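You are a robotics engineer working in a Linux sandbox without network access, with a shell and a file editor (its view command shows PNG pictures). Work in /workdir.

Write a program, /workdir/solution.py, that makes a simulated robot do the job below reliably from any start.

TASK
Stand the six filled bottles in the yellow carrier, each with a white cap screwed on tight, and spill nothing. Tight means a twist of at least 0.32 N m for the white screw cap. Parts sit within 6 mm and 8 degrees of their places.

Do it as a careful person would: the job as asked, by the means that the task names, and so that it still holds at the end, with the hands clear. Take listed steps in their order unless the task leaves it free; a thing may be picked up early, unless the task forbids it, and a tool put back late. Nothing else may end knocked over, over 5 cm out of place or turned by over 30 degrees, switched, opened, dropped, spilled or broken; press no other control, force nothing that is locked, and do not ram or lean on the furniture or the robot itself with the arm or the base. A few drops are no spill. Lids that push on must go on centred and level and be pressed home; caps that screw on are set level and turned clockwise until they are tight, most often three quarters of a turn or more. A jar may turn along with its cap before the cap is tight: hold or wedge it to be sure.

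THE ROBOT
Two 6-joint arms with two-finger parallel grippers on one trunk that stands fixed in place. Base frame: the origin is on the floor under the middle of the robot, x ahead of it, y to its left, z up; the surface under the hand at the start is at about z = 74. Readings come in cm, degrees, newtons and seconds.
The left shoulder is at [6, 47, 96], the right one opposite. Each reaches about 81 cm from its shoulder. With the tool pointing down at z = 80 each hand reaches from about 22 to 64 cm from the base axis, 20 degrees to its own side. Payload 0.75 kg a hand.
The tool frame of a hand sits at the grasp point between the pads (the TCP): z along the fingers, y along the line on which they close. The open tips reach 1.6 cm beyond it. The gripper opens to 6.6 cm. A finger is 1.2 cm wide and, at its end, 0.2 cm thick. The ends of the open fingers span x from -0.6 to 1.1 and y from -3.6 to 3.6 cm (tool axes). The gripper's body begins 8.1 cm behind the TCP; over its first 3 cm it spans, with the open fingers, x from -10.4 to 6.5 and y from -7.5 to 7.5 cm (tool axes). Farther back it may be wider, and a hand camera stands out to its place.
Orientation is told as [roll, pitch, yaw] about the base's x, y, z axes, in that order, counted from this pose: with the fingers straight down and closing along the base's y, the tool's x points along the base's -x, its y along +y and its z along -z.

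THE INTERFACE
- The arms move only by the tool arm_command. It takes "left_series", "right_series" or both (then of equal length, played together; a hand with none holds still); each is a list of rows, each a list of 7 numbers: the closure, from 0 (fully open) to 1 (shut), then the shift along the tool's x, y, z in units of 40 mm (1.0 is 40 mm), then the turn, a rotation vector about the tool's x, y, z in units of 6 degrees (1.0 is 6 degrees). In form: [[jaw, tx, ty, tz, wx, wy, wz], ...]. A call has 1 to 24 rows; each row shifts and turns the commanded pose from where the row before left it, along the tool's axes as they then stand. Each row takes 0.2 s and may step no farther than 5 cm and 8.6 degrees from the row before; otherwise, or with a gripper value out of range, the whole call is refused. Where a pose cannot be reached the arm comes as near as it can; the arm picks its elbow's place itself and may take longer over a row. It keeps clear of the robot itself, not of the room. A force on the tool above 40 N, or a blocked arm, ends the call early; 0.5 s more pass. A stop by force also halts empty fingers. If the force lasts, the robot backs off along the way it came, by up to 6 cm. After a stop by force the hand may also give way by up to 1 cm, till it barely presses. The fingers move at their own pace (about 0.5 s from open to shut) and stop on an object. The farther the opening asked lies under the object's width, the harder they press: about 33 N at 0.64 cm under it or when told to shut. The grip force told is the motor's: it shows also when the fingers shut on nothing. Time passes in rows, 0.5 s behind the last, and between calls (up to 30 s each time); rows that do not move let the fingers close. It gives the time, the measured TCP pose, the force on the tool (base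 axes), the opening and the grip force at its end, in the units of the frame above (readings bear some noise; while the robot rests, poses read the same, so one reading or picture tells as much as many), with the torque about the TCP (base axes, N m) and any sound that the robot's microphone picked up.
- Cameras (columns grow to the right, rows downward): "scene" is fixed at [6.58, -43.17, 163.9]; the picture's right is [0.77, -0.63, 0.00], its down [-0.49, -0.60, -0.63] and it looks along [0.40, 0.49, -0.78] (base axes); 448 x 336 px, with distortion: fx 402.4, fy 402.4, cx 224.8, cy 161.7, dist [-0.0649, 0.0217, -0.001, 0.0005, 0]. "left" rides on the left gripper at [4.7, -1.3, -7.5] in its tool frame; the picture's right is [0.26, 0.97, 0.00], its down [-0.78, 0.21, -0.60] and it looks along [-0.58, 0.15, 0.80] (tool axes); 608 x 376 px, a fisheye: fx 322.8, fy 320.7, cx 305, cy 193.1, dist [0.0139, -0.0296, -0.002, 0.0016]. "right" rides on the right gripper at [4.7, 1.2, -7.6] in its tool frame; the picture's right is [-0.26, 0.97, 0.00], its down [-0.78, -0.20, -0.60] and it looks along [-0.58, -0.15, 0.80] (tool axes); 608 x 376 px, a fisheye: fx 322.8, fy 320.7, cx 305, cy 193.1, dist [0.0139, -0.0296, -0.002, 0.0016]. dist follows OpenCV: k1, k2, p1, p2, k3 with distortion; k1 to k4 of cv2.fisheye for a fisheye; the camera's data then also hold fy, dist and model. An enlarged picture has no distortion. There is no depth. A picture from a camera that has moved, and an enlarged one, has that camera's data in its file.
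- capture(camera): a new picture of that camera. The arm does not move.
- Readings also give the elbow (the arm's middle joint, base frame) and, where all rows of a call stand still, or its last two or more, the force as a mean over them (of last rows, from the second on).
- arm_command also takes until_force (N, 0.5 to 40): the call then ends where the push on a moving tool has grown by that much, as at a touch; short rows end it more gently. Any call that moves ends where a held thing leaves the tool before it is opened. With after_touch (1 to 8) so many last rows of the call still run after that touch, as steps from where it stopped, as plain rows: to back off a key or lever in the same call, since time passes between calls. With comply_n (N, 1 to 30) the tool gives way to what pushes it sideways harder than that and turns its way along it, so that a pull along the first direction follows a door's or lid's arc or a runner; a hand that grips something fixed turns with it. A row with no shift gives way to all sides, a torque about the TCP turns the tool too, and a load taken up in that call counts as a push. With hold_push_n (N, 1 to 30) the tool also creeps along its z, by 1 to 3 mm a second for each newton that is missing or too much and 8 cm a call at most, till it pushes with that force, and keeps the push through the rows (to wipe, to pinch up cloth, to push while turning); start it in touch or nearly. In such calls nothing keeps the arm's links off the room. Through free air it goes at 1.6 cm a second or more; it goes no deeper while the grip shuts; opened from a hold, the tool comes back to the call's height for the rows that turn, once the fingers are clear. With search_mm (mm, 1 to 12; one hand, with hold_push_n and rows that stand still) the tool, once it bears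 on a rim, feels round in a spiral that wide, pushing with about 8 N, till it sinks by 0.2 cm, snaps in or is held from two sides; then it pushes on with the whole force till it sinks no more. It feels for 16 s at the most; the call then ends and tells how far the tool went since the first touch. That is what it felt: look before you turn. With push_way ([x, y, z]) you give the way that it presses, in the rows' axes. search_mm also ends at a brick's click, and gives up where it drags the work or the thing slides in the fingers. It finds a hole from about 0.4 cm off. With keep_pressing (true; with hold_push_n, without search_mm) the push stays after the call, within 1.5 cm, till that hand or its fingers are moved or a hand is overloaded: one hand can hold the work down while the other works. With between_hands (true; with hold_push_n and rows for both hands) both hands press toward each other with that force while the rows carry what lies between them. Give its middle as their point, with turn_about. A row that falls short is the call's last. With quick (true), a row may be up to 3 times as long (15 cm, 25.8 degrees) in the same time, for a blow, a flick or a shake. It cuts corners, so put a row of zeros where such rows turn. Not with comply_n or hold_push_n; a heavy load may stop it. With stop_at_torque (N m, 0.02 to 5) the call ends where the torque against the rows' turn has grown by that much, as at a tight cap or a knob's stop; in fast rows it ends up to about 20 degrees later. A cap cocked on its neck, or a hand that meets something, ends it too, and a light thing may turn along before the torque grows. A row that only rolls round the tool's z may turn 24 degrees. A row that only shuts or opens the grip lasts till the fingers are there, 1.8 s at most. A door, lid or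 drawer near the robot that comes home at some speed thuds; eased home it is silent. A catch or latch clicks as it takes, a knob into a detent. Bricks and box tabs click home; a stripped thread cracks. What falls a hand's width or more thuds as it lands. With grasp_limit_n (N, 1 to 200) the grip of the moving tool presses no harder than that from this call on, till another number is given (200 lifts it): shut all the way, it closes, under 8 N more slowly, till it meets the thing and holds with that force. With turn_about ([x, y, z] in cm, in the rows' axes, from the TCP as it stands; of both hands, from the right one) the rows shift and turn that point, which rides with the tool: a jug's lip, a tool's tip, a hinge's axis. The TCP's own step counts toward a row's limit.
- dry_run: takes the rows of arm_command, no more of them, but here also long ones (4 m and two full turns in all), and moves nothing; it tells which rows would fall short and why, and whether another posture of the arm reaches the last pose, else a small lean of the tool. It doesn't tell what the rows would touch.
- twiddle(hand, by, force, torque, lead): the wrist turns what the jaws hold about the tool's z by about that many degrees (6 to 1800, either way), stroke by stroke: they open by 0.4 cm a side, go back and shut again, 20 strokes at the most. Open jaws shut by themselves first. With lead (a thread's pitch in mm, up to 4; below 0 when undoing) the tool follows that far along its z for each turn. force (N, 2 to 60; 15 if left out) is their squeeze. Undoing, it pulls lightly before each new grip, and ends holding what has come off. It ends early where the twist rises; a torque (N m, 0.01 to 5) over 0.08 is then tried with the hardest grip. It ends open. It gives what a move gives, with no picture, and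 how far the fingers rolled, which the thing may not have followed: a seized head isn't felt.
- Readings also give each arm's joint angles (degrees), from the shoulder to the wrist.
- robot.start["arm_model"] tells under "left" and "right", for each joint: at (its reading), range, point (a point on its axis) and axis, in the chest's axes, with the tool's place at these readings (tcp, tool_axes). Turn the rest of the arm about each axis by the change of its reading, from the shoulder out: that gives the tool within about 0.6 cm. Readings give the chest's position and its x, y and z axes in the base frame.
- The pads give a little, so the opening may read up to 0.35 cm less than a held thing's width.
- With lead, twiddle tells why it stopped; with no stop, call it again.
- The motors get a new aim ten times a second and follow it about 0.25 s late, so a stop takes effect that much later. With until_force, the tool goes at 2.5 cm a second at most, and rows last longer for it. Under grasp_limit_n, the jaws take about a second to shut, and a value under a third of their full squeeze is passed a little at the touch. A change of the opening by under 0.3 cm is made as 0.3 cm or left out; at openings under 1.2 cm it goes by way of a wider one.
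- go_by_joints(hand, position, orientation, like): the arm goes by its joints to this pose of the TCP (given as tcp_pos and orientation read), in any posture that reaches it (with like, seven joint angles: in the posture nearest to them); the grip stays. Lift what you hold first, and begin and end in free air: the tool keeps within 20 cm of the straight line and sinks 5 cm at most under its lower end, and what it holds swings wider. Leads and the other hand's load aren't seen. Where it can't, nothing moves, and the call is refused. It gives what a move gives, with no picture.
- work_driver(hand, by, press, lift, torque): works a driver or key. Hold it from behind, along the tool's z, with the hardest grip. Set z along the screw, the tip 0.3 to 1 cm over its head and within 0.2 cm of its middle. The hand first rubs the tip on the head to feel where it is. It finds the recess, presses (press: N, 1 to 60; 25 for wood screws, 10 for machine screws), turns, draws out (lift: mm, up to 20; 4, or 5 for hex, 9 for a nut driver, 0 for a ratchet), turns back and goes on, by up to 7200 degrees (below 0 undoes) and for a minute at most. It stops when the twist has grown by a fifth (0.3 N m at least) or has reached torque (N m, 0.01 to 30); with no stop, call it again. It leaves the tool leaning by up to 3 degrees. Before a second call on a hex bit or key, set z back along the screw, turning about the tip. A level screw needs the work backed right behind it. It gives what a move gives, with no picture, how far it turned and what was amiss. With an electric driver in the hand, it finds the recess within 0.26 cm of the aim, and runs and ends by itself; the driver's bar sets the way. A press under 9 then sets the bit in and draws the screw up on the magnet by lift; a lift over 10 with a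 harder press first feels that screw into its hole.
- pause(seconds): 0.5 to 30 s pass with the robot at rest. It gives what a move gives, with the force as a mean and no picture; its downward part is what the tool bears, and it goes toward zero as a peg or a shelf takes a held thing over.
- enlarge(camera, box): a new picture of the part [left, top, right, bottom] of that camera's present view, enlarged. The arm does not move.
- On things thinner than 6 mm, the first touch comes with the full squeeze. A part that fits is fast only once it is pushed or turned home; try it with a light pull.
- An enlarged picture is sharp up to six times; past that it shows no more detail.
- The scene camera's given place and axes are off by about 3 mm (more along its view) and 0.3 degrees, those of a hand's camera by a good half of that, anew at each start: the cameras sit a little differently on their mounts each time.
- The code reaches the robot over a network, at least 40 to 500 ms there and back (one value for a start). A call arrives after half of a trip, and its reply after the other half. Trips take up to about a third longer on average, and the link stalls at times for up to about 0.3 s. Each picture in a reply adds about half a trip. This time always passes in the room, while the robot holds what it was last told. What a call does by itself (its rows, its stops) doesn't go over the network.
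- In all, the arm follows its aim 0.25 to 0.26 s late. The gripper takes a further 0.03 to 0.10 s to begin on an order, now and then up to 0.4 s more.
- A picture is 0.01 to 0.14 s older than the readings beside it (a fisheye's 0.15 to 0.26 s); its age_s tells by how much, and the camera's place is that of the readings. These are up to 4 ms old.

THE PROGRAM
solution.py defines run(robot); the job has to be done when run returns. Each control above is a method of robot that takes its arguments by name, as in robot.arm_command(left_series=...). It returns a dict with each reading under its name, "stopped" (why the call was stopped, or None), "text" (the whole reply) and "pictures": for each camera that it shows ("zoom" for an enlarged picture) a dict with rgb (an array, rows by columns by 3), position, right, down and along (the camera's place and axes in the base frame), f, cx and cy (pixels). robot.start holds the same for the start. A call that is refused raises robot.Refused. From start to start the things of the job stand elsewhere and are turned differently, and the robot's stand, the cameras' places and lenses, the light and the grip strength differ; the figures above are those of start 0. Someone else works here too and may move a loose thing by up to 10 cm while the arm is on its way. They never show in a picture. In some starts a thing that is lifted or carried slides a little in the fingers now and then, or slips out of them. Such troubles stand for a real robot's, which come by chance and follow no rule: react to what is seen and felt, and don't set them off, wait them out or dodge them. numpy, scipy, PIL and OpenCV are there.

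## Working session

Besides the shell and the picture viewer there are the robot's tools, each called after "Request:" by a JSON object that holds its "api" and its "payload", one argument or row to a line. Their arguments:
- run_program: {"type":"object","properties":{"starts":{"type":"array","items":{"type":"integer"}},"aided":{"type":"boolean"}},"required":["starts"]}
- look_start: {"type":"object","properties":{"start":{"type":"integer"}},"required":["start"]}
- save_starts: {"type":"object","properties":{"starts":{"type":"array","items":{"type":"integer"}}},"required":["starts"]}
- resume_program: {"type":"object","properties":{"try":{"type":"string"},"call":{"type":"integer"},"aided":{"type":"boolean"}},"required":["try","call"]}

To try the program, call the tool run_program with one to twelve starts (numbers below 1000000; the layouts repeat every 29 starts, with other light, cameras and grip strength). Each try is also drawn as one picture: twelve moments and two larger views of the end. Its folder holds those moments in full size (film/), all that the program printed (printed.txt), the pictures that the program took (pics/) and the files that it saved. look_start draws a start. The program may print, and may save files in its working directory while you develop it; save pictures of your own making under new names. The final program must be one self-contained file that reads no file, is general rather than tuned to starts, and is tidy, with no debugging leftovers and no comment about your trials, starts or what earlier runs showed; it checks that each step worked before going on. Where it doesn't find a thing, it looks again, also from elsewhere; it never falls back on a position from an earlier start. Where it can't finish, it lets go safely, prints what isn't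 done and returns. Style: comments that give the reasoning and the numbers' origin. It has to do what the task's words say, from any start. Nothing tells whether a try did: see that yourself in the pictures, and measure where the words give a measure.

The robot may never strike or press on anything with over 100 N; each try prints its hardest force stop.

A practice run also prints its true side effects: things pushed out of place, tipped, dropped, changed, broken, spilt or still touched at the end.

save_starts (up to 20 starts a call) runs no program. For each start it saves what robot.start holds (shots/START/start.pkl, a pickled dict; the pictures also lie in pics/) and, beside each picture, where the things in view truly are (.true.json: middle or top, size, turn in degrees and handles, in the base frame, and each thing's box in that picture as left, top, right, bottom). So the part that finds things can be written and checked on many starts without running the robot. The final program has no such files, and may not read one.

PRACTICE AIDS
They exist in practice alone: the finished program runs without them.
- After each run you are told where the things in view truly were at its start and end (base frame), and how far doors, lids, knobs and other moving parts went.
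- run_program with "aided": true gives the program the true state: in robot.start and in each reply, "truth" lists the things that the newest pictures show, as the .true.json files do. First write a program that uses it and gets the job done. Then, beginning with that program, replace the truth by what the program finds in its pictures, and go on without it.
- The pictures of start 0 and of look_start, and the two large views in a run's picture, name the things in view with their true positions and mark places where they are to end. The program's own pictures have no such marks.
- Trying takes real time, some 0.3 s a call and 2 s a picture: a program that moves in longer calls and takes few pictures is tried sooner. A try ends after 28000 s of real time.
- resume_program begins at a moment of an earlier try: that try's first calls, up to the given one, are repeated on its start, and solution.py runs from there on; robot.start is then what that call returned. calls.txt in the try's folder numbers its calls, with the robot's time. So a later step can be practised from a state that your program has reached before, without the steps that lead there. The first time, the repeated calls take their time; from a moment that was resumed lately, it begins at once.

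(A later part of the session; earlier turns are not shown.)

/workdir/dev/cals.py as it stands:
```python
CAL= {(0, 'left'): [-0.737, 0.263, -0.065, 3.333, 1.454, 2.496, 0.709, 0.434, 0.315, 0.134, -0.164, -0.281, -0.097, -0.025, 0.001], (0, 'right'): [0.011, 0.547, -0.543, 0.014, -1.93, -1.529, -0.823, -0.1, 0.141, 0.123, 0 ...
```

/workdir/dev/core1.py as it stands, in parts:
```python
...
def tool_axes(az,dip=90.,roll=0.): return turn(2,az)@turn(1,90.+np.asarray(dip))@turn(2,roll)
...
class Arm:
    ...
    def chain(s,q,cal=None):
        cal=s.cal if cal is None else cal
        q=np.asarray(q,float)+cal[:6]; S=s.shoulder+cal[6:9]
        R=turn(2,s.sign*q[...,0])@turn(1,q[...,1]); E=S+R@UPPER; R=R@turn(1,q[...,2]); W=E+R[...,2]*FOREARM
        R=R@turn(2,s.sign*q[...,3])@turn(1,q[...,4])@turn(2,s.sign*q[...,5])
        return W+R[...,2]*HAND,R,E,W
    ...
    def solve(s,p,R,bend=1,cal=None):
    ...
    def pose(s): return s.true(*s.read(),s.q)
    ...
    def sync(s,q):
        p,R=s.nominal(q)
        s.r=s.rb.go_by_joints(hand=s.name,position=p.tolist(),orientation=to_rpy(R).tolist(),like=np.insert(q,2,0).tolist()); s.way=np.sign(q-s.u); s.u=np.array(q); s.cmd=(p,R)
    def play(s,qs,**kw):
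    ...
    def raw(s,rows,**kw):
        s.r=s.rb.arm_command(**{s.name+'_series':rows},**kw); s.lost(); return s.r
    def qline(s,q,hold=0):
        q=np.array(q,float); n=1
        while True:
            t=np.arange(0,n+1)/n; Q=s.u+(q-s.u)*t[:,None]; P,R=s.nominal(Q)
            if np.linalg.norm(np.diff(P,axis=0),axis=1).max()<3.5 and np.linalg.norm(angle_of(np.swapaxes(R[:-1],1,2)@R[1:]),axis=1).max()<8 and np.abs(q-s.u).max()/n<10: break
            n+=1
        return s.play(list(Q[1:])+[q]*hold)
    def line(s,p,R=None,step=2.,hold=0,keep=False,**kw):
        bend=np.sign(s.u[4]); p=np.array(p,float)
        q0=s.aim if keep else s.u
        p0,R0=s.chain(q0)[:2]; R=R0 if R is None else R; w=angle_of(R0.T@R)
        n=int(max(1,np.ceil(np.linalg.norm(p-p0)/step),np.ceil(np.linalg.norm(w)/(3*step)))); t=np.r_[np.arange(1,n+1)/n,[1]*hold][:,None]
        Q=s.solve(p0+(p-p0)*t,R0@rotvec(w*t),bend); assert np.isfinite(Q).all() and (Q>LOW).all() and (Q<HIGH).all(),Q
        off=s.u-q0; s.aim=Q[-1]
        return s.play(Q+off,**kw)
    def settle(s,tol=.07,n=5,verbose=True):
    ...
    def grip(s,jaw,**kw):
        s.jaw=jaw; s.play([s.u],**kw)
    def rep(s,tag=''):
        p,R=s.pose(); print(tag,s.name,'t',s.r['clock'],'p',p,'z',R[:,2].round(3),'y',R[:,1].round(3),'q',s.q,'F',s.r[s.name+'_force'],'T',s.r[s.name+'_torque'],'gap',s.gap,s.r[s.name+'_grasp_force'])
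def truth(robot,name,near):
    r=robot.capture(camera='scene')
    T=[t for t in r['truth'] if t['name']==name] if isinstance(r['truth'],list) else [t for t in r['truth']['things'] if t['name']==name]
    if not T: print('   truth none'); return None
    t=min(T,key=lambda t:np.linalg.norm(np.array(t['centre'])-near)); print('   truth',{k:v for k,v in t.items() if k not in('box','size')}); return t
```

```bash
cd /workdir && cat > dev/x4.py <<'EOF'
def say(r,h):
    ls=r['text'].split('\n')
    print('  TEXT',[l for l in ls if not l.startswith(('left_','right_','chest'))],'stopped',r['stopped'])
def run(robot):
    x0=robot.start['left_tcp_pos'][2]
    S=0 if abs(x0-108.69)<.2 else 18 if abs(x0-102.92)<.2 else 19
    b,az,s,c,lim={0:((37.8,-16.2),30,(32,20),(31.3,5.8),12),18:((45.2,-17.2),5,(33,15),(30,27.3),17),19:((42.6,-18.6),15,(31,12),(32.1,25.6),22)}[S]
    L,R=Arm(robot,'left',CAL[S,'left']),Arm(robot,'right',CAL[S,'right'])
    for A in (L,R): A.line(A.pose()[0]*[1,1,0]+[0,0,110]); A.sync(A.u)
    R.qline([20,-10,80,0,100,20])
    c=np.r_[c,75.]; Rc=tool_axes(90 if S else 0)
    L.qline(L.solve(c+[0,0,30],Rc)); L.line(c+[0,0,6],Rc); L.grip(.3)
    L.line(c+[0,0,1.85],keep=True,step=1); L.settle(n=3,verbose=False); L.rep('atcap')
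    L.grip(1); L.rep('shut'); truth(robot,'white screw cap',c)
    L.line(c+[0,0,32],keep=True,step=2); L.qline([20,-10,80,0,100,20])
    b=np.r_[b,75.]; Rg=tool_axes(az,10); g=b+[0,0,13.8]
    pre=g-Rg[:,2]*8
    R.qline(R.solve(pre+[0,0,20],Rg)); R.line(pre,Rg); R.settle(n=2,verbose=False)
    R.line(g,keep=True,step=1); R.settle(n=2,verbose=False); R.rep('at'); truth(robot,'filled bottle',g)
    for f in (3,6,9,12,17,22):
        if f<=lim: R.grip(1,grasp_limit_n=f); R.play([R.u]*4); R.rep('shut %d'%f); say(R.r,'right')
    R.line(g+[0,0,4],keep=True,step=.7,hold=2); R.rep('lift'); truth(robot,'filled bottle',g)
    R.line([32,-14,92.8],keep=True,step=1.5); R.rep('back')
    s=np.r_[s,75.]; Rs=tool_axes(35,10)
    R.line(s+[0,0,17.5],Rs,keep=True,step=1.5,hold=2); R.settle(n=2,verbose=False); R.rep('over'); truth(robot,'filled bottle',s+[0,0,14])
    R.line(s+[0,0,13.0],Rs,keep=True,step=.5,hold=2); R.rep('down'); t=truth(robot,'filled bottle',s+[0,0,14])
    m=np.array(t['centre'])+[0,0,11.7]; Rm=tool_axes(-50)
    q=L.solve(m+[0,0,8],Rm); print(q)
    q[5]=150; Rm=L.chain(q)[1]
    L.qline(q); L.line(m+[0,0,2.6],Rm); L.settle(n=3,verbose=False); t=truth(robot,'white screw cap',m)
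    d=(m-t['centre'])*[1,1,0]; L.line(L.pose()[0]+d,Rm,keep=True); L.settle(n=3,verbose=False); t=truth(robot,'white screw cap',m); L.rep('above')
    robot.capture(camera='left')
    pickle.dump((L.u,L.aim,R.u,m),open('state.pkl','wb')); print('STATE',L.u.tolist(),R.u.tolist(),m.tolist())
    L.raw([[1,0,0,0,0,0,0]]*8,hold_push_n=5); L.rep('pressed'); say(L.r,'left'); truth(robot,'white screw cap',m)
    for i in range(6):
        L.raw([[1,0,0,0,0,0,2]]*4,hold_push_n=5,stop_at_torque=.4); L.rep('turn'); say(L.r,'left'); truth(robot,'white screw cap',m); truth(robot,'filled bottle',m-[0,0,12])
        if L.r['stopped']: break
    for i in range(2):
        L.r=robot.twiddle(hand='left',by=720,force=20,torque=.4,lead=2.7); L.rep('twiddle'); say(L.r,'left'); truth(robot,'white screw cap',m); truth(robot,'filled bottle',m-[0,0,12])
    R.r=L.r; R.rep('holder')
EOF
cat dev/core1.py dev/cals.py dev/x4.py > solution.py
```

```text
(no output)
```

Request:
{"api": "run_program", "payload": {
  "starts": [0,18,19],
  "aided": true
}}

```text
start 0: the program crashed; ended at 29 s after 17 calls; force stops 0; side effects: six cap is still touched; picture: runs/008_start0/film.png
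truly, at the start (base frame, cm): filled bottle middle [54.6, 18.5, 86.7], turned -90.0 degrees; filled bottle middle [54.1, 38.6, 85.7], turned -49.0 degrees; filled bottle middle [45.3, 17.9, 86.7], turned 104.0 degrees; filled bottle middle [50.4, -15.6, 86.7], turned -166.0 degrees; filled bottle middle [56.2, -25.5, 86.7], turned -45.0 degrees; filled bottle middle [37.8, -16.2, 86.7], turned 70.0 degrees; white screw cap middle [29.5, 1.1, 75.7], turned 98.0 degrees; white screw cap middle [37.4, 13.5, 75.7], turned -100.0 degrees; white screw cap middle [36.5, 5.4, 75.7], turned 70.0 degrees; white screw cap middle [31.3, 5.8, 75.7], turned -88.0 degrees; white screw cap middle [38.1, -23.6, 75.7], turned -163.0 degrees; white screw cap middle [32.5, -4.3, 75.7], turned -128.0 degrees; grey work board middle [44.1, 1.0, 74.5], turned -90.0 degrees; bottle carrier middle [49.6, 1.0, 79.6], turned -90.0 degrees; blue water sample middle [44.7, -34.5, 75.4], turned -178.0 degrees; brown sample box left front ear middle [35.9, -43.2, 74.1], turned to -0.0 degrees (shut 90.0, open 0.0)
truly, at the end (base frame, cm): filled bottle middle [54.6, 18.5, 86.7], turned -90.0 degrees; filled bottle middle [54.1, 38.6, 85.7], turned -49.0 degrees; filled bottle middle [45.3, 17.9, 86.7], turned 104.0 degrees; filled bottle middle [50.4, -15.6, 86.7], turned -166.0 degrees; filled bottle middle [56.2, -25.5, 86.7], turned -45.0 degrees; filled bottle middle [37.8, -16.2, 86.7], turned 70.0 degrees; white screw cap middle [29.5, 1.1, 75.7], turned 98.0 degrees; white screw cap middle [37.4, 13.5, 75.7], turned -100.0 degrees; white screw cap middle [36.5, 5.4, 75.7], turned 70.0 degrees; white screw cap middle [36.8, 35.7, 115.5], turned -85.0 degrees; white screw cap middle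 [38.1, -23.6, 75.7], turned -163.0 degrees; white screw cap middle [32.5, -4.3, 75.7], turned -128.0 degrees; blue water sample middle [44.7, -34.5, 75.4], turned -178.0 degrees; bottle carrier middle [49.6, 1.0, 79.6], turned -90.0 degrees; brown sample box left front ear middle [35.9, -43.2, 74.1], turned to -0.0 degrees (shut 90.0, open 0.0); grey work board middle [44.1, 1.0, 74.5], turned -90.0 degrees
truly, parts that move: brown sample box left front ear turns from 90 (shut) to 0 (open) degrees: -0 at the start, -0 to -0 on the way, -0 at the end; brown sample box left side turns from 90 (shut) to 0 (open) degrees: 0 at the start, 0 to 0 on the way, 0 at the end
atcap left t 16.6 p [31.27  5.91 76.63] z [ 0. -0. -1.] y [-0.  1. -0.] q [60.1 41.3 85.9 -3.3 51.1 57. ] F [1.9, -2.2, 2.0] T [0.11, 0.1, 0.04] gap 4.59 0.1
shut left t 18.2 p [31.26  5.93 76.66] z [ 0. -0. -1.] y [ 0.01  1.   -0.  ] q [60.1 41.3 85.9 -3.3 51.1 56.5] F [1.1, -1.2, 1.0] T [-0.05, -0.03, 0.0] gap 3.03 31.9
   truth {'name': 'white screw cap', 'centre': [31.3, 5.9, 75.7], 'yaw': -88.0, 'tilt': 0, 'foot_top_z': [75.0, 76.4]}
Traceback (most recent call last):
  File "solution.py", line 118, in run
    R.qline(R.solve(pre+[0,0,20],Rg)); R.line(pre,Rg); R.settle(n=2,verbose=False)
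                                       ~~~~~~^^^^^^^^
  File "solution.py", line 79, in line
    Q=s.solve(p0+(p-p0)*t,R0@rotvec(w*t),bend); assert np.isfinite(Q).all() and (Q>LOW).all() and (Q<HIGH).all(),Q
                                                       ^^^^^^^^^^^^^^^^^^^^^^^^^^^^^^^^^^^^^^^^^^^^^^^^^^^^^^^^^
AssertionError: [[  62.88  -25.35  143.63 -114.09   37.78  126.8 ]
 [  62.88  -22.71  146.11 -120.13   40.12  134.37]
 [  62.88  -19.57  148.34 -125.59   43.04  141.44]
 [  62.88  -15.88  150.28 -130.38   46.51  147.97]
 [  62.88  -11.66  151.91 -134.48   50.46  153.93]
 [  62.88   -6.9   153.2  -137.9    54.82  159.33]
 [  62.88   -1.68  154.12 -140.69   59.48  164.21]
 [  62.88    3.94  154.63 -142.89   64.3   168.59]
 [  62.88    9.83  154.74 -144.56   69.14  172.52]
 [  62.88   15.89  154.43 -145.78   73.86  176.02]]

start 18: the program ran to its end; ended at 158 s after 81 calls; force stops 0; side effects: six bottle is still touched; picture: runs/008_start18/film.png
truly, at the start (base frame, cm): filled bottle middle [54.6, 18.5, 86.7], turned -90.0 degrees; filled bottle middle [52.8, 35.8, 85.7], turned 169.0 degrees; filled bottle middle [43.8, 25.2, 86.7], turned -64.0 degrees; filled bottle middle [55.6, -16.0, 86.7], turned -122.0 degrees; filled bottle middle [55.0, -25.8, 86.7], turned 69.0 degrees; filled bottle middle [45.2, -17.2, 86.7], turned 6.0 degrees; white screw cap middle [38.8, 10.2, 75.7], turned 72.0 degrees; white screw cap middle [29.2, 5.2, 75.7], turned 93.0 degrees; white screw cap middle [30.0, 27.3, 75.7], turned 93.0 degrees; white screw cap middle [30.4, -21.0, 75.7], turned -11.0 degrees; white screw cap middle [38.7, 1.7, 75.7], turned 4.0 degrees; white screw cap middle [33.6, -3.0, 75.7], turned -139.0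 degrees; bottle carrier middle [49.6, 1.0, 79.6], turned -90.0 degrees; grey work board middle [44.1, 1.0, 74.5], turned -90.0 degrees; blue water sample middle [44.6, -34.5, 75.4], turned -178.0 degrees; brown sample box left front ear middle [35.9, -43.2, 74.1], turned to -0.0 degrees (shut 90.0, open 0.0)
truly, at the end (base frame, cm): filled bottle middle [54.6, 18.5, 86.7], turned -90.0 degrees; filled bottle middle [52.8, 35.8, 85.7], turned 169.0 degrees; filled bottle middle [43.8, 25.2, 86.7], turned -64.0 degrees; filled bottle middle [55.6, -16.0, 86.7], turned -122.0 degrees; filled bottle middle [55.0, -25.8, 86.7], turned 69.0 degrees; filled bottle middle [32.9, 14.8, 86.8], turned 29.0 degrees; white screw cap middle [38.8, 10.2, 75.7], turned 72.0 degrees; white screw cap middle [29.2, 5.2, 75.7], turned 93.0 degrees; white screw cap middle [32.8, 14.4, 98.1], turned -22.0 degrees; white screw cap middle [30.4, -21.0, 75.7], turned -11.0 degrees; white screw cap middle [38.7, 1.7, 75.7], turned 4.0 degrees; white screw cap middle [33.6, -3.0, 75.7], turned -139.0 degrees; grey work board middle [44.1, 1.0, 74.5], turned -90.0 degrees; bottle carrier middle [49.6, 1.0, 79.6], turned -90.0 degrees; six-pack leaflet middle [75.0, 2.1, 87.3], turned -96.0 degrees
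truly, parts that move: brown sample box left front ear turns from 90 (shut) to 0 (open) degrees: -0 at the start, -0 to -0 on the way, -0 at the end; brown sample box left side turns from 90 (shut) to 0 (open) degrees: 0 at the start, 0 to 0 on the way, 0 at the end
 15.1, 86.7], 'yaw': 37.0, 'tilt': 1, 'foot_top_z': [75.0, 98.5]}
turn left t 94.6 p [32.86 14.87 99.35] z [ 0.   -0.01 -1.  ] y [ 0.64 -0.77  0.01] q [ 49.6  11.   88.4   1.5  79.  -89.4] F [-0.6, -2.2, 10.7] T [0.29, 0.42, 0.06] gap 3.0 33.0
  TEXT ['clock: 94.6', "left joints allow a turn about the tool's z of: [80.0, -260.0]"] stopped None
   truth {'name': 'white screw cap', 'centre': [33.0, 15.2, 98.2], 'yaw': -138.0, 'tilt': 1, 'foot_top_z': [97.5, 98.9]}
   truth {'name': 'filled bottle', 'centre': [33.1, 15.1, 86.7], 'yaw': 37.0, 'tilt': 0, 'foot_top_z': [75.0, 98.4]}
turn left t 96.7 p [32.94 14.98 99.28] z [ 0.   -0.01 -1.  ] y [-0.14 -0.99  0.01] q [  49.5   11.1   88.5    1.4   79.  -137.2] F [-1.3, 0.5, 12.0] T [-0.06, 0.27, 0.02] gap 3.0 32.9
  TEXT ['clock: 96.7', "left joints allow a turn about the tool's z of: [30.0, -310.0]"] stopped None
   truth {'name': 'white screw cap', 'centre': [33.2, 15.0, 98.2], 'yaw': 175.0, 'tilt': 0, 'foot_top_z': [97.5, 98.9]}
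   truth {'name': 'filled bottle', 'centre': [33.2, 15.0, 86.7], 'yaw': 36.0, 'tilt': 0, 'foot_top_z': [75.0, 98.4]}
twiddle left t 131.8 p [32.91 14.67 99.09] z [-0.01 -0.01 -1.  ] y [ 0.74  0.67 -0.01] q [49.5 11.8 87.8  2.1 79.4  2.3] F [-0.4, 0.1, 0.1] T [-0.02, -0.08, 0.01] gap 4.7 0.1
  TEXT ['clock: 131.8', 'fingers rolled: 213.0', 'strokes: 4', 'stopped: the twist at the wrist rose to the torque asked for'] stopped the twist at the wrist rose to the torque asked for
   truth {'name': 'white screw cap', 'centre': [32.6, 15.1, 98.1], 'yaw': -21.0, 'tilt': 1, 'foot_top_z': [97.4, 98.8]}
   truth {'name': 'filled bottle', 'centre': [32.4, 15.0, 86.7], 'yaw': 30.0, 'tilt': 1, 'foot_top_z': [75.0, 98.5]}
twiddle left t 157.5 p [34.11 14.7  99.33] z [-0.    0.01 -1.  ] y [ 0.63 -0.78 -0.  ] q [ 48.7  13.3  85.2   1.   80.6 -91.4] F [0.0, 0.0, 0.8] T [0.03, -0.03, 0.02] gap 4.62 0.0
  TEXT ['clock: 157.5', 'fingers rolled: 81.0', 'strokes: 4', 'stopped: the twist at the wrist rose to the torque asked for'] stopped the twist at the wrist rose to the torque asked for
   truth {'name': 'white screw cap', 'centre': [32.8, 14.4, 98.1], 'yaw': -22.0, 'tilt': 2, 'foot_top_z': [97.4, 98.8]}
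   truth {'name': 'filled bottle', 'centre': [32.9, 14.8, 86.8], 'yaw': 29.0, 'tilt': 2, 'foot_top_z': [74.9, 98.6]}
holder right t 157.5 p [33.55 15.01 89.02] z [ 0.81  0.56 -0.15] y [-0.57  0.82  0.01] q [  78.1   52.3   73.2 -112.6   45.4  133.3] F [1.1, -0.1, -4.1] T [-0.03, -0.13, -0.02] gap 4.62 15.7

start 19: the program ran to its end; ended at 163 s after 83 calls; force stops 0; side effects: six bottle is still touched; picture: runs/008_start19/film.png
truly, at the start (base frame, cm): filled bottle middle [54.6, 18.5, 86.7], turned -90.0 degrees; filled bottle middle [58.5, 38.6, 85.7], turned -174.0 degrees; filled bottle middle [43.8, 25.1, 86.7], turned -165.0 degrees; filled bottle middle [56.2, -17.7, 86.7], turned -2.0 degrees; filled bottle middle [51.6, -26.0, 86.7], turned -90.0 degrees; filled bottle middle [42.6, -18.6, 86.7], turned 165.0 degrees; white screw cap middle [47.5, 18.3, 75.7], turned -89.0 degrees; white screw cap middle [37.1, 14.6, 75.7], turned -123.0 degrees; white screw cap middle [32.1, 25.6, 75.7], turned -56.0 degrees; white screw cap middle [36.0, -0.5, 75.7], turned 22.0 degrees; white screw cap middle [35.1, -20.2, 75.7], turned -178.0 degrees; bottle carrier middle [49.6, 1.0, 79.6], turned -90.0 degrees; grey work board middle [44.1, 1.0, 74.5], turned -90.0 degrees; blue water sample middle [44.6, -34.5, 75.4], turned -178.0 degrees; brown sample box left front ear middle [35.9, -43.2, 74.1], turned to -0.0 degrees (shut 90.0, open 0.0); brown sample box left side middle [44.9, -43.2, 74.1], turned to 0.0 degrees (shut 90.0, open 0.0)
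truly, at the end (base frame, cm): filled bottle middle [54.6, 18.5, 86.7], turned -90.0 degrees; filled bottle middle [58.5, 38.6, 85.7], turned -174.0 degrees; filled bottle middle [43.8, 25.1, 86.7], turned -165.0 degrees; filled bottle middle [56.2, -17.7, 86.7], turned -2.0 degrees; filled bottle middle [51.6, -26.0, 86.7], turned -90.0 degrees; filled bottle middle [30.3, 12.2, 86.8], turned 176.0 degrees; white screw cap middle [47.5, 18.3, 75.7], turned -89.0 degrees; white screw cap middle [37.1, 14.6, 75.7], turned -123.0 degrees; white screw cap middle [30.6, 12.2, 98.1], turned -60.0 degrees; white screw cap middle [36.0, -0.5, 75.7], turned 22.0 degrees; white screw cap middle [35.1, -20.2, 75.7], turned -178.0 degrees; grey work board middle [44.1, 1.0, 74.5], turned -90.0 degrees; bottle carrier middle [49.6, 1.0, 79.6], turned -90.0 degrees; six-pack leaflet middle [72.6, 1.2, 87.3], turned -94.0 degrees
truly, parts that move: brown sample box left front ear turns from 90 (shut) to 0 (open) degrees: -0 at the start, -0 to -0 on the way, -0 at the end; brown sample box left side turns from 90 (shut) to 0 (open) degrees: 0 at the start, 0 to 0 on the way, 0 at the end
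re': [31.0, 12.3, 86.7], 'yaw': -175.0, 'tilt': 1, 'foot_top_z': [75.0, 98.5]}
turn left t 102.3 p [30.97 12.21 99.25] z [ 0. -0. -1.] y [ 0.59 -0.81  0.  ] q [ 57.5  14.2  85.   -7.   78.8 -89.4] F [-0.9, -0.3, 6.2] T [0.26, 0.29, 0.06] gap 2.98 28.6
  TEXT ['clock: 102.3', "left joints allow a turn about the tool's z of: [80.0, -260.0]"] stopped None
   truth {'name': 'white screw cap', 'centre': [31.0, 12.2, 98.2], 'yaw': 67.0, 'tilt': 1, 'foot_top_z': [97.5, 98.9]}
   truth {'name': 'filled bottle', 'centre': [31.0, 12.3, 86.7], 'yaw': -175.0, 'tilt': 1, 'foot_top_z': [75.0, 98.5]}
turn left t 104.6 p [31.01 12.19 99.2 ] z [ 0. -0. -1.] y [-0.2  -0.98  0.  ] q [  57.5   14.2   85.    -7.    78.6 -137.1] F [-0.4, 0.7, 6.4] T [0.26, 0.09, 0.06] gap 2.98 28.9
  TEXT ['clock: 104.6', "left joints allow a turn about the tool's z of: [30.0, -310.0]"] stopped None
   truth {'name': 'white screw cap', 'centre': [31.0, 12.2, 98.1], 'yaw': 19.0, 'tilt': 0, 'foot_top_z': [97.4, 98.8]}
   truth {'name': 'filled bottle', 'centre': [31.1, 12.3, 86.7], 'yaw': -175.0, 'tilt': 0, 'foot_top_z': [75.0, 98.4]}
twiddle left t 148.2 p [30.92 11.82 98.88] z [-0.02  0.01 -1.  ] y [ 0.7   0.72 -0.  ] q [57.6 15.7 83.4 -6.5 80.1 10.1] F [1.0, 0.2, 0.2] T [0.02, 0.02, -0.02] gap 4.63 0.0
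  TEXT ['clock: 148.2', 'fingers rolled: 194.0', 'strokes: 5', 'stopped: the twist at the wrist rose to the torque asked for'] stopped the twist at the wrist rose to the torque asked for
   truth {'name': 'white screw cap', 'centre': [30.5, 12.3, 98.1], 'yaw': -60.0, 'tilt': 1, 'foot_top_z': [97.4, 98.8]}
   truth {'name': 'filled bottle', 'centre': [30.3, 12.2, 86.8], 'yaw': 176.0, 'tilt': 1, 'foot_top_z': [75.0, 98.5]}
twiddle left t 161.9 p [30.8  11.75 98.93] z [-0.02  0.01 -1.  ] y [ 0.91  0.43 -0.01] q [ 57.7  15.7  83.3  -6.2  80.3 -10.4] F [1.1, -1.0, 0.4] T [0.04, 0.04, 0.01] gap 4.75 0.0
  TEXT ['clock: 161.9', 'fingers rolled: 8.0', 'strokes: 2', 'stopped: the twist at the wrist rose to the torque asked for'] stopped the twist at the wrist rose to the torque asked for
   truth {'name': 'white screw cap', 'centre': [30.6, 12.2, 98.1], 'yaw': -60.0, 'tilt': 1, 'foot_top_z': [97.4, 98.8]}
   truth {'name': 'filled bottle', 'centre': [30.3, 12.2, 86.8], 'yaw': 176.0, 'tilt': 1, 'foot_top_z': [75.0, 98.5]}
holder right t 161.9 p [30.93 12.53 89.06] z [ 0.81  0.57 -0.15] y [-0.58  0.82  0.01] q [  78.7   47.    84.4 -114.1   50.1  139.8] F [0.5, 0.1, -3.6] T [0.0, -0.04, 0.0] gap 4.53 16.1
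```

```bash
cd /workdir && cat runs/008_start18/printed.txt | cut -c1-260 | head -52; echo; cat runs/008_start19/printed.txt | cut -c1-260 | head -54; tail -32 runs/008_start18/calls.txt
```

```text
atcap left t 18.4 p [29.89 27.41 76.77] z [-0.01  0.   -1.  ] y [-1.    0.    0.01] q [ 38.9  18.6 130.5   1.3  30.2 129.8] F [0.5, -1.1, -2.1] T [-0.04, -0.09, 0.0] gap 4.59 0.0
shut left t 19.5 p [29.99 27.31 76.89] z [ 0. -0. -1.] y [-1. -0. -0.] q [ 38.9  18.4 130.5   1.3  30.  130. ] F [0.9, -1.1, -0.3] T [0.0, -0.02, 0.03] gap 3.0 33.5
   truth {'name': 'white screw cap', 'centre': [30.1, 27.2, 75.8], 'yaw': 93.0, 'tilt': 1, 'foot_top_z': [75.1, 76.5]}
at right t 39.3 p [ 45.29 -17.14  88.75] z [ 0.98  0.09 -0.17] y [-0.09  1.   -0.  ] q [  55.8   30.   123.1 -121.6   61.7  158.9] F [-0.2, -0.7, -0.4] T [0.0, -0.07, -0.02] gap 6.59 0.0
   truth {'name': 'filled bottle', 'centre': [45.2, -17.2, 86.7], 'yaw': 6.0, 'tilt': 0, 'foot_top_z': [75.0, 98.4]}
shut 3 right t 43.0 p [ 45.3  -17.24  88.7 ] z [ 0.98  0.08 -0.17] y [-0.08  1.   -0.  ] q [  55.8   30.   123.  -121.    61.6  158.7] F [-1.3, -1.4, 0.3] T [0.0, -0.01, 0.02] gap 5.24 3.6
  TEXT ['clock: 43.0', "right joints allow a turn about the tool's z of: [10.0, -330.0]"] stopped None
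shut 6 right t 46.0 p [ 45.32 -17.24  88.71] z [ 0.98  0.08 -0.17] y [-0.08  1.   -0.  ] q [  55.8   30.   123.  -121.    61.7  158.7] F [-1.2, -1.8, 0.3] T [-0.04, 0.06, 0.06] gap 5.1 6.7
  TEXT ['clock: 46.0', "right joints allow a turn about the tool's z of: [10.0, -330.0]"] stopped None
shut 9 right t 48.4 p [ 45.33 -17.23  88.71] z [ 0.98  0.08 -0.17] y [-0.08  1.   -0.  ] q [  55.8   30.   122.9 -121.    61.7  158.6] F [-1.1, -1.3, 0.4] T [-0.05, 0.03, 0.0] gap 5.1 6.9
  TEXT ['clock: 48.4', "right joints allow a turn about the tool's z of: [10.0, -330.0]"] stopped None
shut 12 right t 50.8 p [ 45.34 -17.23  88.72] z [ 0.98  0.08 -0.17] y [-0.09  1.   -0.  ] q [  55.8   30.1  122.9 -121.    61.7  158.6] F [-1.2, -1.2, 0.2] T [-0.04, 0.05, 0.0] gap 5.0 10.0
  TEXT ['clock: 50.8', "right joints allow a turn about the tool's z of: [10.0, -330.0]"] stopped None
shut 17 right t 53.3 p [ 45.34 -17.23  88.71] z [ 0.98  0.08 -0.17] y [-0.08  1.   -0.  ] q [  55.8   30.1  122.9 -121.    61.7  158.7] F [-0.8, -1.1, 0.0] T [0.01, 0.08, 0.05] gap 4.89 14.7
  TEXT ['clock: 53.3', "right joints allow a turn about the tool's z of: [10.0, -330.0]"] stopped None
lift right t 55.6 p [ 45.27 -17.29  91.49] z [ 0.98  0.08 -0.19] y [-0.09  1.   -0.02] q [  55.8   24.6  123.4 -118.2   58.3  152.7] F [0.8, 2.1, -7.8] T [0.01, -0.08, -0.01] gap 4.89 15.0
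   truth {'name': 'filled bottle', 'centre': [45.2, -17.3, 89.4], 'yaw': 7.0, 'tilt': 1, 'foot_top_z': [77.7, 101.2]}
back right t 58.7 p [ 32.32 -14.12  91.86] z [ 0.98  0.08 -0.18] y [-0.08  1.   -0.01] q [ 78.9  22.  128.1 -97.6  70.5 151.3] F [0.4, 1.9, -7.4] T [0.0, -0.01, 0.01] gap 4.89 15.3
over right t 65.7 p [33.21 14.89 92.37] z [ 0.81  0.56 -0.17] y [-0.57  0.82  0.01] q [  78.4   47.6   74.4 -108.1   43.5  127.6] F [-0.4, -0.6, -5.6] T [-0.03, 0.07, 0.05] gap 4.89 14.8
   truth {'name': 'filled bottle', 'centre': [33.2, 14.9, 90.4], 'yaw': 36.0, 'tilt': 3, 'foot_top_z': [78.5, 102.2]}
down right t 69.1 p [33.17 15.03 88.97] z [ 0.81  0.57 -0.16] y [-0.57  0.82  0.02] q [  78.4   52.    73.9 -112.7   45.2  133.9] F [-0.7, -3.4, -3.2] T [-0.03, 0.09, 0.03] gap 4.89 15.2
   truth {'name': 'filled bottle', 'centre': [33.1, 15.1, 86.9], 'yaw': 37.0, 'tilt': 4, 'foot_top_z': [75.0, 98.9]}
[49.31 10.71 74.98  1.22 93.3   0.46]
   truth {'name': 'white screw cap', 'centre': [33.0, 14.9, 100.1], 'yaw': 102.0, 'tilt': 0, 'foot_top_z': [99.4, 100.8]}
   truth {'name': 'white screw cap', 'centre': [33.2, 15.1, 100.3], 'yaw': 102.0, 'tilt': 1, 'foot_top_z': [99.6, 101.1]}
above left t 81.1 p [ 33.27  15.29 101.47] z [ 0.01 -0.01 -1.  ] y [-0.98 -0.17 -0.  ] q [ 49.   10.5  85.1   1.2  82.9 149.8] F [0.5, -1.0, 1.0] T [0.06, 0.01, 0.0] gap 3.0 32.7
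STATE [48.94994928951692, 10.343321212547481, 84.61349959414896, 1.2180000000000013, 83.2443043384762, 150.0065342824544] [78.53334048847368, 51.01655681050881, 72.21262314545919, -112.98085617690626, 45.7392494508567, 133.44267003212605] [33.1, 15.1, 98.60000
pressed left t 84.1 p [ 33.47  15.1  100.34] z [ 0.01 -0.02 -1.  ] y [-0.98 -0.17 -0.01] q [ 48.9  10.7  86.9   1.3  80.1 149.8] F [0.3, -0.9, 10.9] T [0.01, 0.1, 0.02] gap 3.0 32.9
  TEXT ['clock: 84.1', "left joints allow a turn about the tool's z of: [320.0, -20.0]"] stopped None
   truth {'name': 'white screw cap', 'centre': [33.5, 14.9, 99.2], 'yaw': 102.0, 'tilt': 2, 'foot_top_z': [98.5, 100.0]}
turn left t 85.9 p [ 33.06  14.94 100.26] z [ 0.01 -0.01 -1.  ] y [-0.79  0.62 -0.01] q [ 49.4  10.8  87.    1.5  80.5 102.3] F [-0.5, -1.5, 4.2] T [0.02, 0.06, 0.03] gap 3.0 32.6
  TEXT ['clock: 85.9', "left joints allow a turn about the tool's z of: [270.0, -70.0]"] stopped None
   truth {'name': 'white screw cap', 'centre': [32.8, 14.8, 99.2], 'yaw': 54.0, 'tilt': 1, 'foot_top_z': [98.4, 99.9]}
   truth {'name': 'filled bottle', 'centre': [33.0, 15.2, 86.8], 'yaw': 36.0, 'tilt': 2, 'foot_top_z': [74.9, 98.6]}
turn left t 88.1 p [33.18 15.08 99.96] z [ 0.   -0.01 -1.  ] y [-0.07  1.   -0.01] q [49.2 11.  87.3  1.4 80.2 54.1] F [-0.6, -0.7, 1.8] T [0.02, 0.01, 0.0] gap 3.0 33.0
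  TEXT ['clock: 88.1', "left joints allow a turn about the tool's z of: [230.0, -120.0]"] stopped None
   truth {'name': 'white screw cap', 'centre': [32.8, 15.1, 98.8], 'yaw': 6.0, 'tilt': 0, 'foot_top_z': [98.2, 99.5]}
   truth {'name': 'filled bottle', 'centre': [33.0, 15.2, 86.8], 'yaw': 36.0, 'tilt': 2, 'foot_top_z': [75.0, 98.6]}
turn left t 90.2 p [33.17 14.9  99.44] z [ 0.01 -0.01 -1.  ] y [ 0.69  0.72 -0.01] q [49.3 11.  88.2  1.4 78.7  6.7] F [0.7, -2.2, 8.9] T [0.05, 0.3, 0.01] gap 3.0 32.8
  TEXT ['clock: 90.2', "left joints allow a turn about the tool's z of: [180.0, -170.0]"] stopped None
   truth {'name': 'white screw cap', 'centre': [32.9, 15.2, 98.3], 'yaw': -41.0, 'tilt': 1, 'foot_top_z': [97.6, 99.0]}
   truth {'name': 'filled bottle', 'centre': [33.0, 15.1, 86.7], 'yaw': 37.0, 'tilt': 0, 'foot_top_z': [75.0, 98.4]}
turn left t 92.5 p [32.92 14.83 99.41] z [ 0.   -0.01 -1.  ] y [ 1.   -0.03  0.  ] q [ 49.5  11.   88.3   1.6  78.9 -41.3] F [-0.7, -2.4, 8.9] T [0.07, 0.43, 0.05] gap 3.0 33.2
  TEXT ['clock: 92.5', "left joints allow a turn about the tool's z of: [130.0, -210.0]"] stopped None
   truth {'name': 'white screw cap', 'centre': [32.9, 15.2, 98.3], 'yaw': -89.0, 'tilt': 1, 'foot_top_z': [97.6, 99.0]}
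   truth {'name': 'filled bottle', 'centre': [33.0, 15.1, 86.7], 'yaw': 37.0, 'tilt': 1, 'foot_top_z': [75.0, 98.5]}
turn left t 94.6 p [32.86 14.87 99.35] z [ 0.   -0.01 -1.  ] y [ 0.64 -0.77  0.01] q [ 49.6  11.   88.4   1.5  79.  -89.4] F [-0.6, -2.2, 10.7] T [0.29, 0.42, 0.06] gap 3.0 33.0
  TEXT ['clock: 94.6', "left joints allow a turn about the tool's z of: [80.0, -260.0]"] stopped None
   truth {'name': 'white screw cap', 'centre': [33.0, 15.2, 98.2], 'yaw': -138.0, 'tilt': 1, 'foot_top_z': [97.5, 98.9]}
   truth {'name': 'filled bottle', 'centre': [33.1, 15.1, 86.7], 'yaw': 37.0, 'tilt': 0, 'foot_top_z': [75.0, 98.4]}
turn left t 96.7 p [32.94 14.98 99.28] z [ 0.   -0.01 -1.  ] y [-0.14 -0.99  0.01] q [  49.5   11.1   88.5    1.4   79.  -137.2] F [-1.3, 0.5, 12.0] T [-0.06, 0.27, 0.02] gap 3.0 32.9
  TEXT ['clock: 96.7', "left joints allow a turn about the tool's z of: [30.0, -310.0]"] stopped None

atcap left t 19.4 p [32.14 25.66 76.82] z [ 0.  0. -1.] y [-1.    0.01 -0.  ] q [ 42.7  22.1 124.2  -7.2  31.7 129.4] F [-3.3, 4.0, 6.0] T [0.0, 0.23, -0.12] gap 4.65 1.8
shut left t 21.1 p [32.13 25.39 76.83] z [ 0.01 -0.01 -1.  ] y [-1.   -0.01 -0.01] q [ 43.   22.1 124.2  -6.8  31.3 130.3] F [-0.7, 1.2, 0.4] T [-0.01, 0.01, 0.03] gap 3.03 30.2
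   truth {'name': 'white screw cap', 'centre': [32.2, 25.4, 75.7], 'yaw': -56.0, 'tilt': 0, 'foot_top_z': [75.0, 76.4]}
at right t 41.5 p [ 42.62 -18.58  88.81] z [ 0.95  0.25 -0.17] y [-0.26  0.97 -0.  ] q [  51.9   25.6  134.  -134.5   63.6  167.8] F [-0.3, -0.7, -0.3] T [-0.05, 0.02, 0.03] gap 6.6 0.1
   truth {'name': 'filled bottle', 'centre': [42.6, -18.6, 86.7], 'yaw': 165.0, 'tilt': 0, 'foot_top_z': [75.0, 98.4]}
shut 3 right t 45.9 p [ 42.75 -18.55  88.98] z [ 0.95  0.26 -0.16] y [-0.26  0.97  0.01] q [  51.6   25.6  133.9 -135.    63.9  168.3] F [0.7, 0.5, -0.2] T [0.07, -0.08, -0.01] gap 5.28 4.5
  TEXT ['clock: 45.9', "right joints allow a turn about the tool's z of: [0.0, -340.0]"] stopped None
shut 6 right t 48.5 p [ 42.77 -18.55  88.99] z [ 0.95  0.26 -0.17] y [-0.26  0.97  0.01] q [  51.7   25.5  133.9 -134.9   63.7  168.2] F [0.4, 0.1, 0.8] T [0.07, -0.09, 0.02] gap 5.29 4.0
  TEXT ['clock: 48.5', "right joints allow a turn about the tool's z of: [0.0, -340.0]"] stopped None
shut 9 right t 51.1 p [ 42.76 -18.55  89.  ] z [ 0.95  0.26 -0.17] y [-0.26  0.97  0.01] q [  51.7   25.5  133.9 -134.8   63.7  168.1] F [-0.2, 0.6, -0.5] T [0.04, 0.03, 0.03] gap 5.19 8.3
  TEXT ['clock: 51.1', "right joints allow a turn about the tool's z of: [0.0, -340.0]"] stopped None
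shut 12 right t 54.1 p [ 42.76 -18.57  89.  ] z [ 0.95  0.25 -0.17] y [-0.26  0.97  0.01] q [  51.7   25.5  133.9 -134.7   63.8  168.1] F [0.6, -0.6, 0.6] T [0.09, -0.01, 0.04] gap 5.16 10.5
  TEXT ['clock: 54.1', "right joints allow a turn about the tool's z of: [0.0, -340.0]"] stopped None
shut 17 right t 57.2 p [ 42.77 -18.6   88.98] z [ 0.95  0.25 -0.17] y [-0.26  0.97  0.01] q [  51.7   25.5  133.9 -134.6   63.8  168.1] F [0.7, 0.0, 0.0] T [0.07, -0.12, -0.02] gap 5.12 15.9
  TEXT ['clock: 57.2', "right joints allow a turn about the tool's z of: [0.0, -340.0]"] stopped None
shut 22 right t 59.7 p [ 42.77 -18.62  88.98] z [ 0.95  0.25 -0.17] y [-0.26  0.97  0.01] q [  51.7   25.6  133.9 -134.6   63.9  168.1] F [-0.6, 0.3, 0.5] T [0.01, -0.01, 0.02] gap 5.1 15.9
  TEXT ['clock: 59.7', "right joints allow a turn about the tool's z of: [0.0, -340.0]"] stopped None
lift right t 62.0 p [ 42.78 -18.63  91.94] z [ 0.95  0.25 -0.18] y [-0.25  0.97 -0.01] q [  51.7   18.8  134.2 -131.7   58.2  162. ] F [0.7, 1.7, -9.3] T [0.0, -0.09, 0.01] gap 4.99 15.3
   truth {'name': 'filled bottle', 'centre': [42.6, -18.7, 89.6], 'yaw': 165.0, 'tilt': 1, 'foot_top_z': [77.8, 101.4]}
back right t 64.8 p [ 32.06 -14.2   91.95] z [ 0.95  0.25 -0.19] y [-0.26  0.97 -0.02] q [  74.9   18.   135.7 -108.3   67.   155.9] F [0.1, -0.5, -7.3] T [0.01, 0.02, 0.04] gap 4.99 15.3
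over right t 71.6 p [31.08 12.05 92.31] z [ 0.81  0.56 -0.18] y [-0.57  0.82  0.  ] q [  78.5   41.7   86.  -109.6   47.4  133.9] F [-1.0, -1.2, -6.0] T [0.05, 0.01, -0.03] gap 4.96 16.9
   truth {'name': 'filled bottle', 'centre': [31.0, 11.9, 90.1], 'yaw': -174.0, 'tilt': 0, 'foot_top_z': [78.3, 101.8]}
down right t 74.9 p [30.91 12.34 88.99] z [ 0.8   0.57 -0.16] y [-0.58  0.81  0.01] q [  78.6   46.4   85.2 -113.6   49.4  139.6] F [-1.5, -3.2, -3.5] T [0.01, 0.08, 0.0] gap 4.95 17.1
   truth {'name': 'filled bottle', 'centre': [30.8, 12.2, 86.8], 'yaw': -174.0, 'tilt': 1, 'foot_top_z': [75.0, 98.5]}
[57.62 13.62 71.85 -6.89 92.67  4.4 ]
   truth {'name': 'white screw cap', 'centre': [30.8, 12.3, 99.7], 'yaw': -51.0, 'tilt': 0, 'foot_top_z': [99.0, 100.4]}
   truth {'name': 'white screw cap', 'centre': [30.8, 12.2, 99.8], 'yaw': -51.0, 'tilt': 0, 'foot_top_z': [99.1, 100.5]}
above left t 87.4 p [ 30.81  12.17 100.93] z [ 0. -0. -1.] y [-0.99 -0.1  -0.  ] q [ 57.7  13.6  82.4  -6.9  81.8 149.9] F [0.4, 0.9, 0.8] T [-0.03, -0.02, -0.01] gap 3.03 30.0
STATE [57.71052838614378, 13.432181770347754, 82.38497620913577, -6.886000000000002, 81.65487321191762, 150.17834317738482] [78.76288155958136, 45.4695142191417, 83.89141673643391, -114.50352259593708, 50.406258970712344, 139.8935558575309] [30.8, 12.2, 98.5]
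pressed left t 91.1 p [30.94 12.02 99.5 ] z [ 0.01 -0.01 -1.  ] y [-0.99 -0.1  -0.01] q [ 57.6  14.1  84.6  -6.9  78.8 149.9] F [-0.4, 1.9, 10.8] T [0.09, 0.27, 0.01] gap 3.03 29.8
  TEXT ['clock: 91.1', "left joints allow a turn about the tool's z of: [320.0, -20.0]"] stopped None
   truth {'name': 'white screw cap', 'centre': [31.0, 12.1, 98.4], 'yaw': -51.0, 'tilt': 1, 'foot_top_z': [97.7, 99.1]}
turn left t 93.0 p [30.89 12.07 99.45] z [ 0.   -0.01 -1.  ] y [-0.75  0.66 -0.01] q [ 57.6  14.1  84.7  -6.8  79.  102.9] F [-1.3, 0.3, 9.2] T [0.12, 0.34, 0.07] gap 3.03 30.5
  TEXT ['clock: 93.0', "left joints allow a turn about the tool's z of: [270.0, -70.0]"] stopped None
   truth {'name': 'white screw cap', 'centre': [30.9, 12.1, 98.3], 'yaw': -98.0, 'tilt': 1, 'foot_top_z': [97.6, 99.0]}
   truth {'name': 'filled bottle', 'centre': [30.9, 12.3, 86.7], 'yaw': -175.0, 'tilt': 1, 'foot_top_z': [75.0, 98.5]}
turn left t 95.4 p [30.87 12.17 99.38] z [ 0.   -0.01 -1.  ] y [-0.01  1.   -0.01] q [57.6 14.1 84.8 -6.9 79.  54.8] F [-0.9, 1.4, 5.1] T [0.14, 0.21, 0.05] gap 3.03 30.2
  TEXT ['clock: 95.4', "left joints allow a turn about the tool's z of: [230.0, -120.0]"] stopped None
   truth {'name': 'white screw cap', 'centre': [31.0, 12.2, 98.3], 'yaw': -147.0, 'tilt': 0, 'foot_top_z': [97.6, 99.0]}
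   truth {'name': 'filled bottle', 'centre': [31.0, 12.3, 86.7], 'yaw': -175.0, 'tilt': 0, 'foot_top_z': [75.0, 98.4]}
turn left t 97.7 p [30.96 12.15 99.38] z [ 0.   -0.01 -1.  ] y [ 0.74  0.68 -0.  ] q [57.5 14.1 84.8 -6.9 78.9  6.8] F [-0.5, 0.8, 8.0] T [-0.04, 0.39, 0.04] gap 3.01 30.0
  TEXT ['clock: 97.7', "left joints allow a turn about the tool's z of: [180.0, -160.0]"] stopped None
   truth {'name': 'white screw cap', 'centre': [31.0, 12.1, 98.2], 'yaw': 164.0, 'tilt': 1, 'foot_top_z': [97.5, 98.9]}
   truth {'name': 'filled bottle', 'centre': [31.0, 12.2, 86.7], 'yaw': -175.0, 'tilt': 1, 'foot_top_z': [75.0, 98.5]}
turn left t 100.0 p [30.96 12.15 99.33] z [ 0.   -0.01 -1.  ] y [ 1.   -0.09  0.  ] q [ 57.4  14.1  84.9  -6.8  78.9 -41.2] F [-1.0, 1.1, 8.1] T [0.07, 0.45, 0.04] gap 3.0 29.4
  TEXT ['clock: 100.0', "left joints allow a turn about the tool's z of: [130.0, -210.0]"] stopped None
   truth {'name': 'white screw cap', 'centre': [31.0, 12.1, 98.2], 'yaw': 116.0, 'tilt': 1, 'foot_top_z': [97.5, 98.9]}
   truth {'name': 'filled bottle', 'centre': [31.0, 12.3, 86.7], 'yaw': -175.0, 'tilt': 1, 'foot_top_z': [75.0, 98.5]}
turn left t 102.3 p [30.97 12.21 99.25] z [ 0. -0. -1.] y [ 0.59 -0.81  0.  ] q [ 57.5  14.2  85.   -7.   78.8 -89.4] F [-0.9, -0.3, 6.2] T [0.26, 0.29, 0.06] gap 2.98 28.6
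  TEXT ['clock: 102.3', "left joints allow a turn about the tool's z of: [80.0, -260.0]"] stopped None
   truth {'name': 'white screw cap', 'centre': [31.0, 12.2, 98.2], 'yaw': 67.0, 'tilt': 1, 'foot_top_z': [97.5, 98.9]}
   truth {'name': 'filled bottle', 'centre': [31.0, 12.3, 86.7], 'yaw': -175.0, 'tilt': 1, 'foot_top_z': [75.0, 98.5]}
turn left t 104.6 p [31.01 12.19 99.2 ] z [ 0. -0. -1.] y [-0.2  -0.98  0.  ] q [  57.5   14.2   85.    -7.    78.6 -137.1] F [-0.4, 0.7, 6.4] T [0.26, 0.09, 0.06] gap 2.98 28.9
  TEXT ['clock: 104.6', "left joints allow a turn about the tool's z of: [30.0, -310.0]"] stopped None
50 78.3 s arm_command
51 79.3 s arm_command
52 80.2 s arm_command
53 81.1 s arm_command
54 81.3 s capture
55 81.7 s capture
56 84.1 s arm_command
57 84.3 s capture
58 85.9 s arm_command
59 86.2 s capture
60 86.5 s capture
61 88.1 s arm_command
62 88.3 s capture
63 88.6 s capture
64 90.2 s arm_command
65 90.5 s capture
66 90.8 s capture
67 92.5 s arm_command
68 92.7 s capture
69 93.0 s capture
70 94.6 s arm_command
71 94.8 s capture
72 95.1 s capture
73 96.7 s arm_command
74 96.9 s capture
75 97.2 s capture
76 131.8 s twiddle
77 132.0 s capture
78 132.3 s capture
79 157.5 s twiddle
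80 157.8 s capture
81 158.1 s capture
```

```bash
cd /workdir && tail -12 runs/008_start19/calls.txt; cat > dev/x5.py <<'EOF'
def say(r,h):
    ls=r['text'].split('\n')
    print('  TEXT',[l for l in ls if not l.startswith(('left_','right_','chest'))],'stopped',r['stopped'])
def both(robot,m):
    r=robot.capture(camera='scene'); T=r['truth'] if isinstance(r['truth'],list) else r['truth']['things']
    o=[]
    for n,p in (('white screw cap',m),('filled bottle',m-[0,0,12])):
        t=min([t for t in T if t['name']==n],key=lambda t:np.linalg.norm(np.array(t['centre'])-p)); o.append((t['centre'],t['yaw'],t['tilt']))
    print('   truth',o,'rel',(o[0][1]-o[1][1])%360)
def run(robot):
    S=19; m=np.array([31,12.2,98.4])
    L,R=Arm(robot,'left',CAL[S,'left']),Arm(robot,'right',CAL[S,'right'])
    L.rep('start')
    L.raw([[.3,0,0,0,0,0,0]]); L.rep('open'); both(robot,m)
    L.raw([[.3,0,0,0,0,0,-4]]*11+[[.3,0,0,0,0,0,0]]); L.rep('back'); both(robot,m)
    L.raw([[1,0,0,0,0,0,0]]*2); L.rep('shut'); both(robot,m)
    L.raw([[1,0,0,0,0,0,1]]*24,stop_at_torque=.12); L.rep('turn'); say(L.r,'left'); both(robot,m)
    for i in range(22):
        L.raw([[1,0,0,0,0,0,.5]]*1+[[1,0,0,0,0,0,0]]*2); L.rep('turn'); R.r=L.r; R.rep('  holder')
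        if 'crack' in L.r['text'] or 'sound' in L.r['text']: say(L.r,'left')
        both(robot,m)
    print(L.r['text'])
EOF
cat dev/core1.py dev/cals.py dev/x5.py > solution.py
```

```text
72 102.3 s arm_command
73 102.6 s capture
74 103.0 s capture
75 104.6 s arm_command
76 104.9 s capture
77 105.2 s capture
78 148.2 s twiddle
79 148.5 s capture
80 148.8 s capture
81 161.9 s twiddle
82 162.1 s capture
83 162.5 s capture
```

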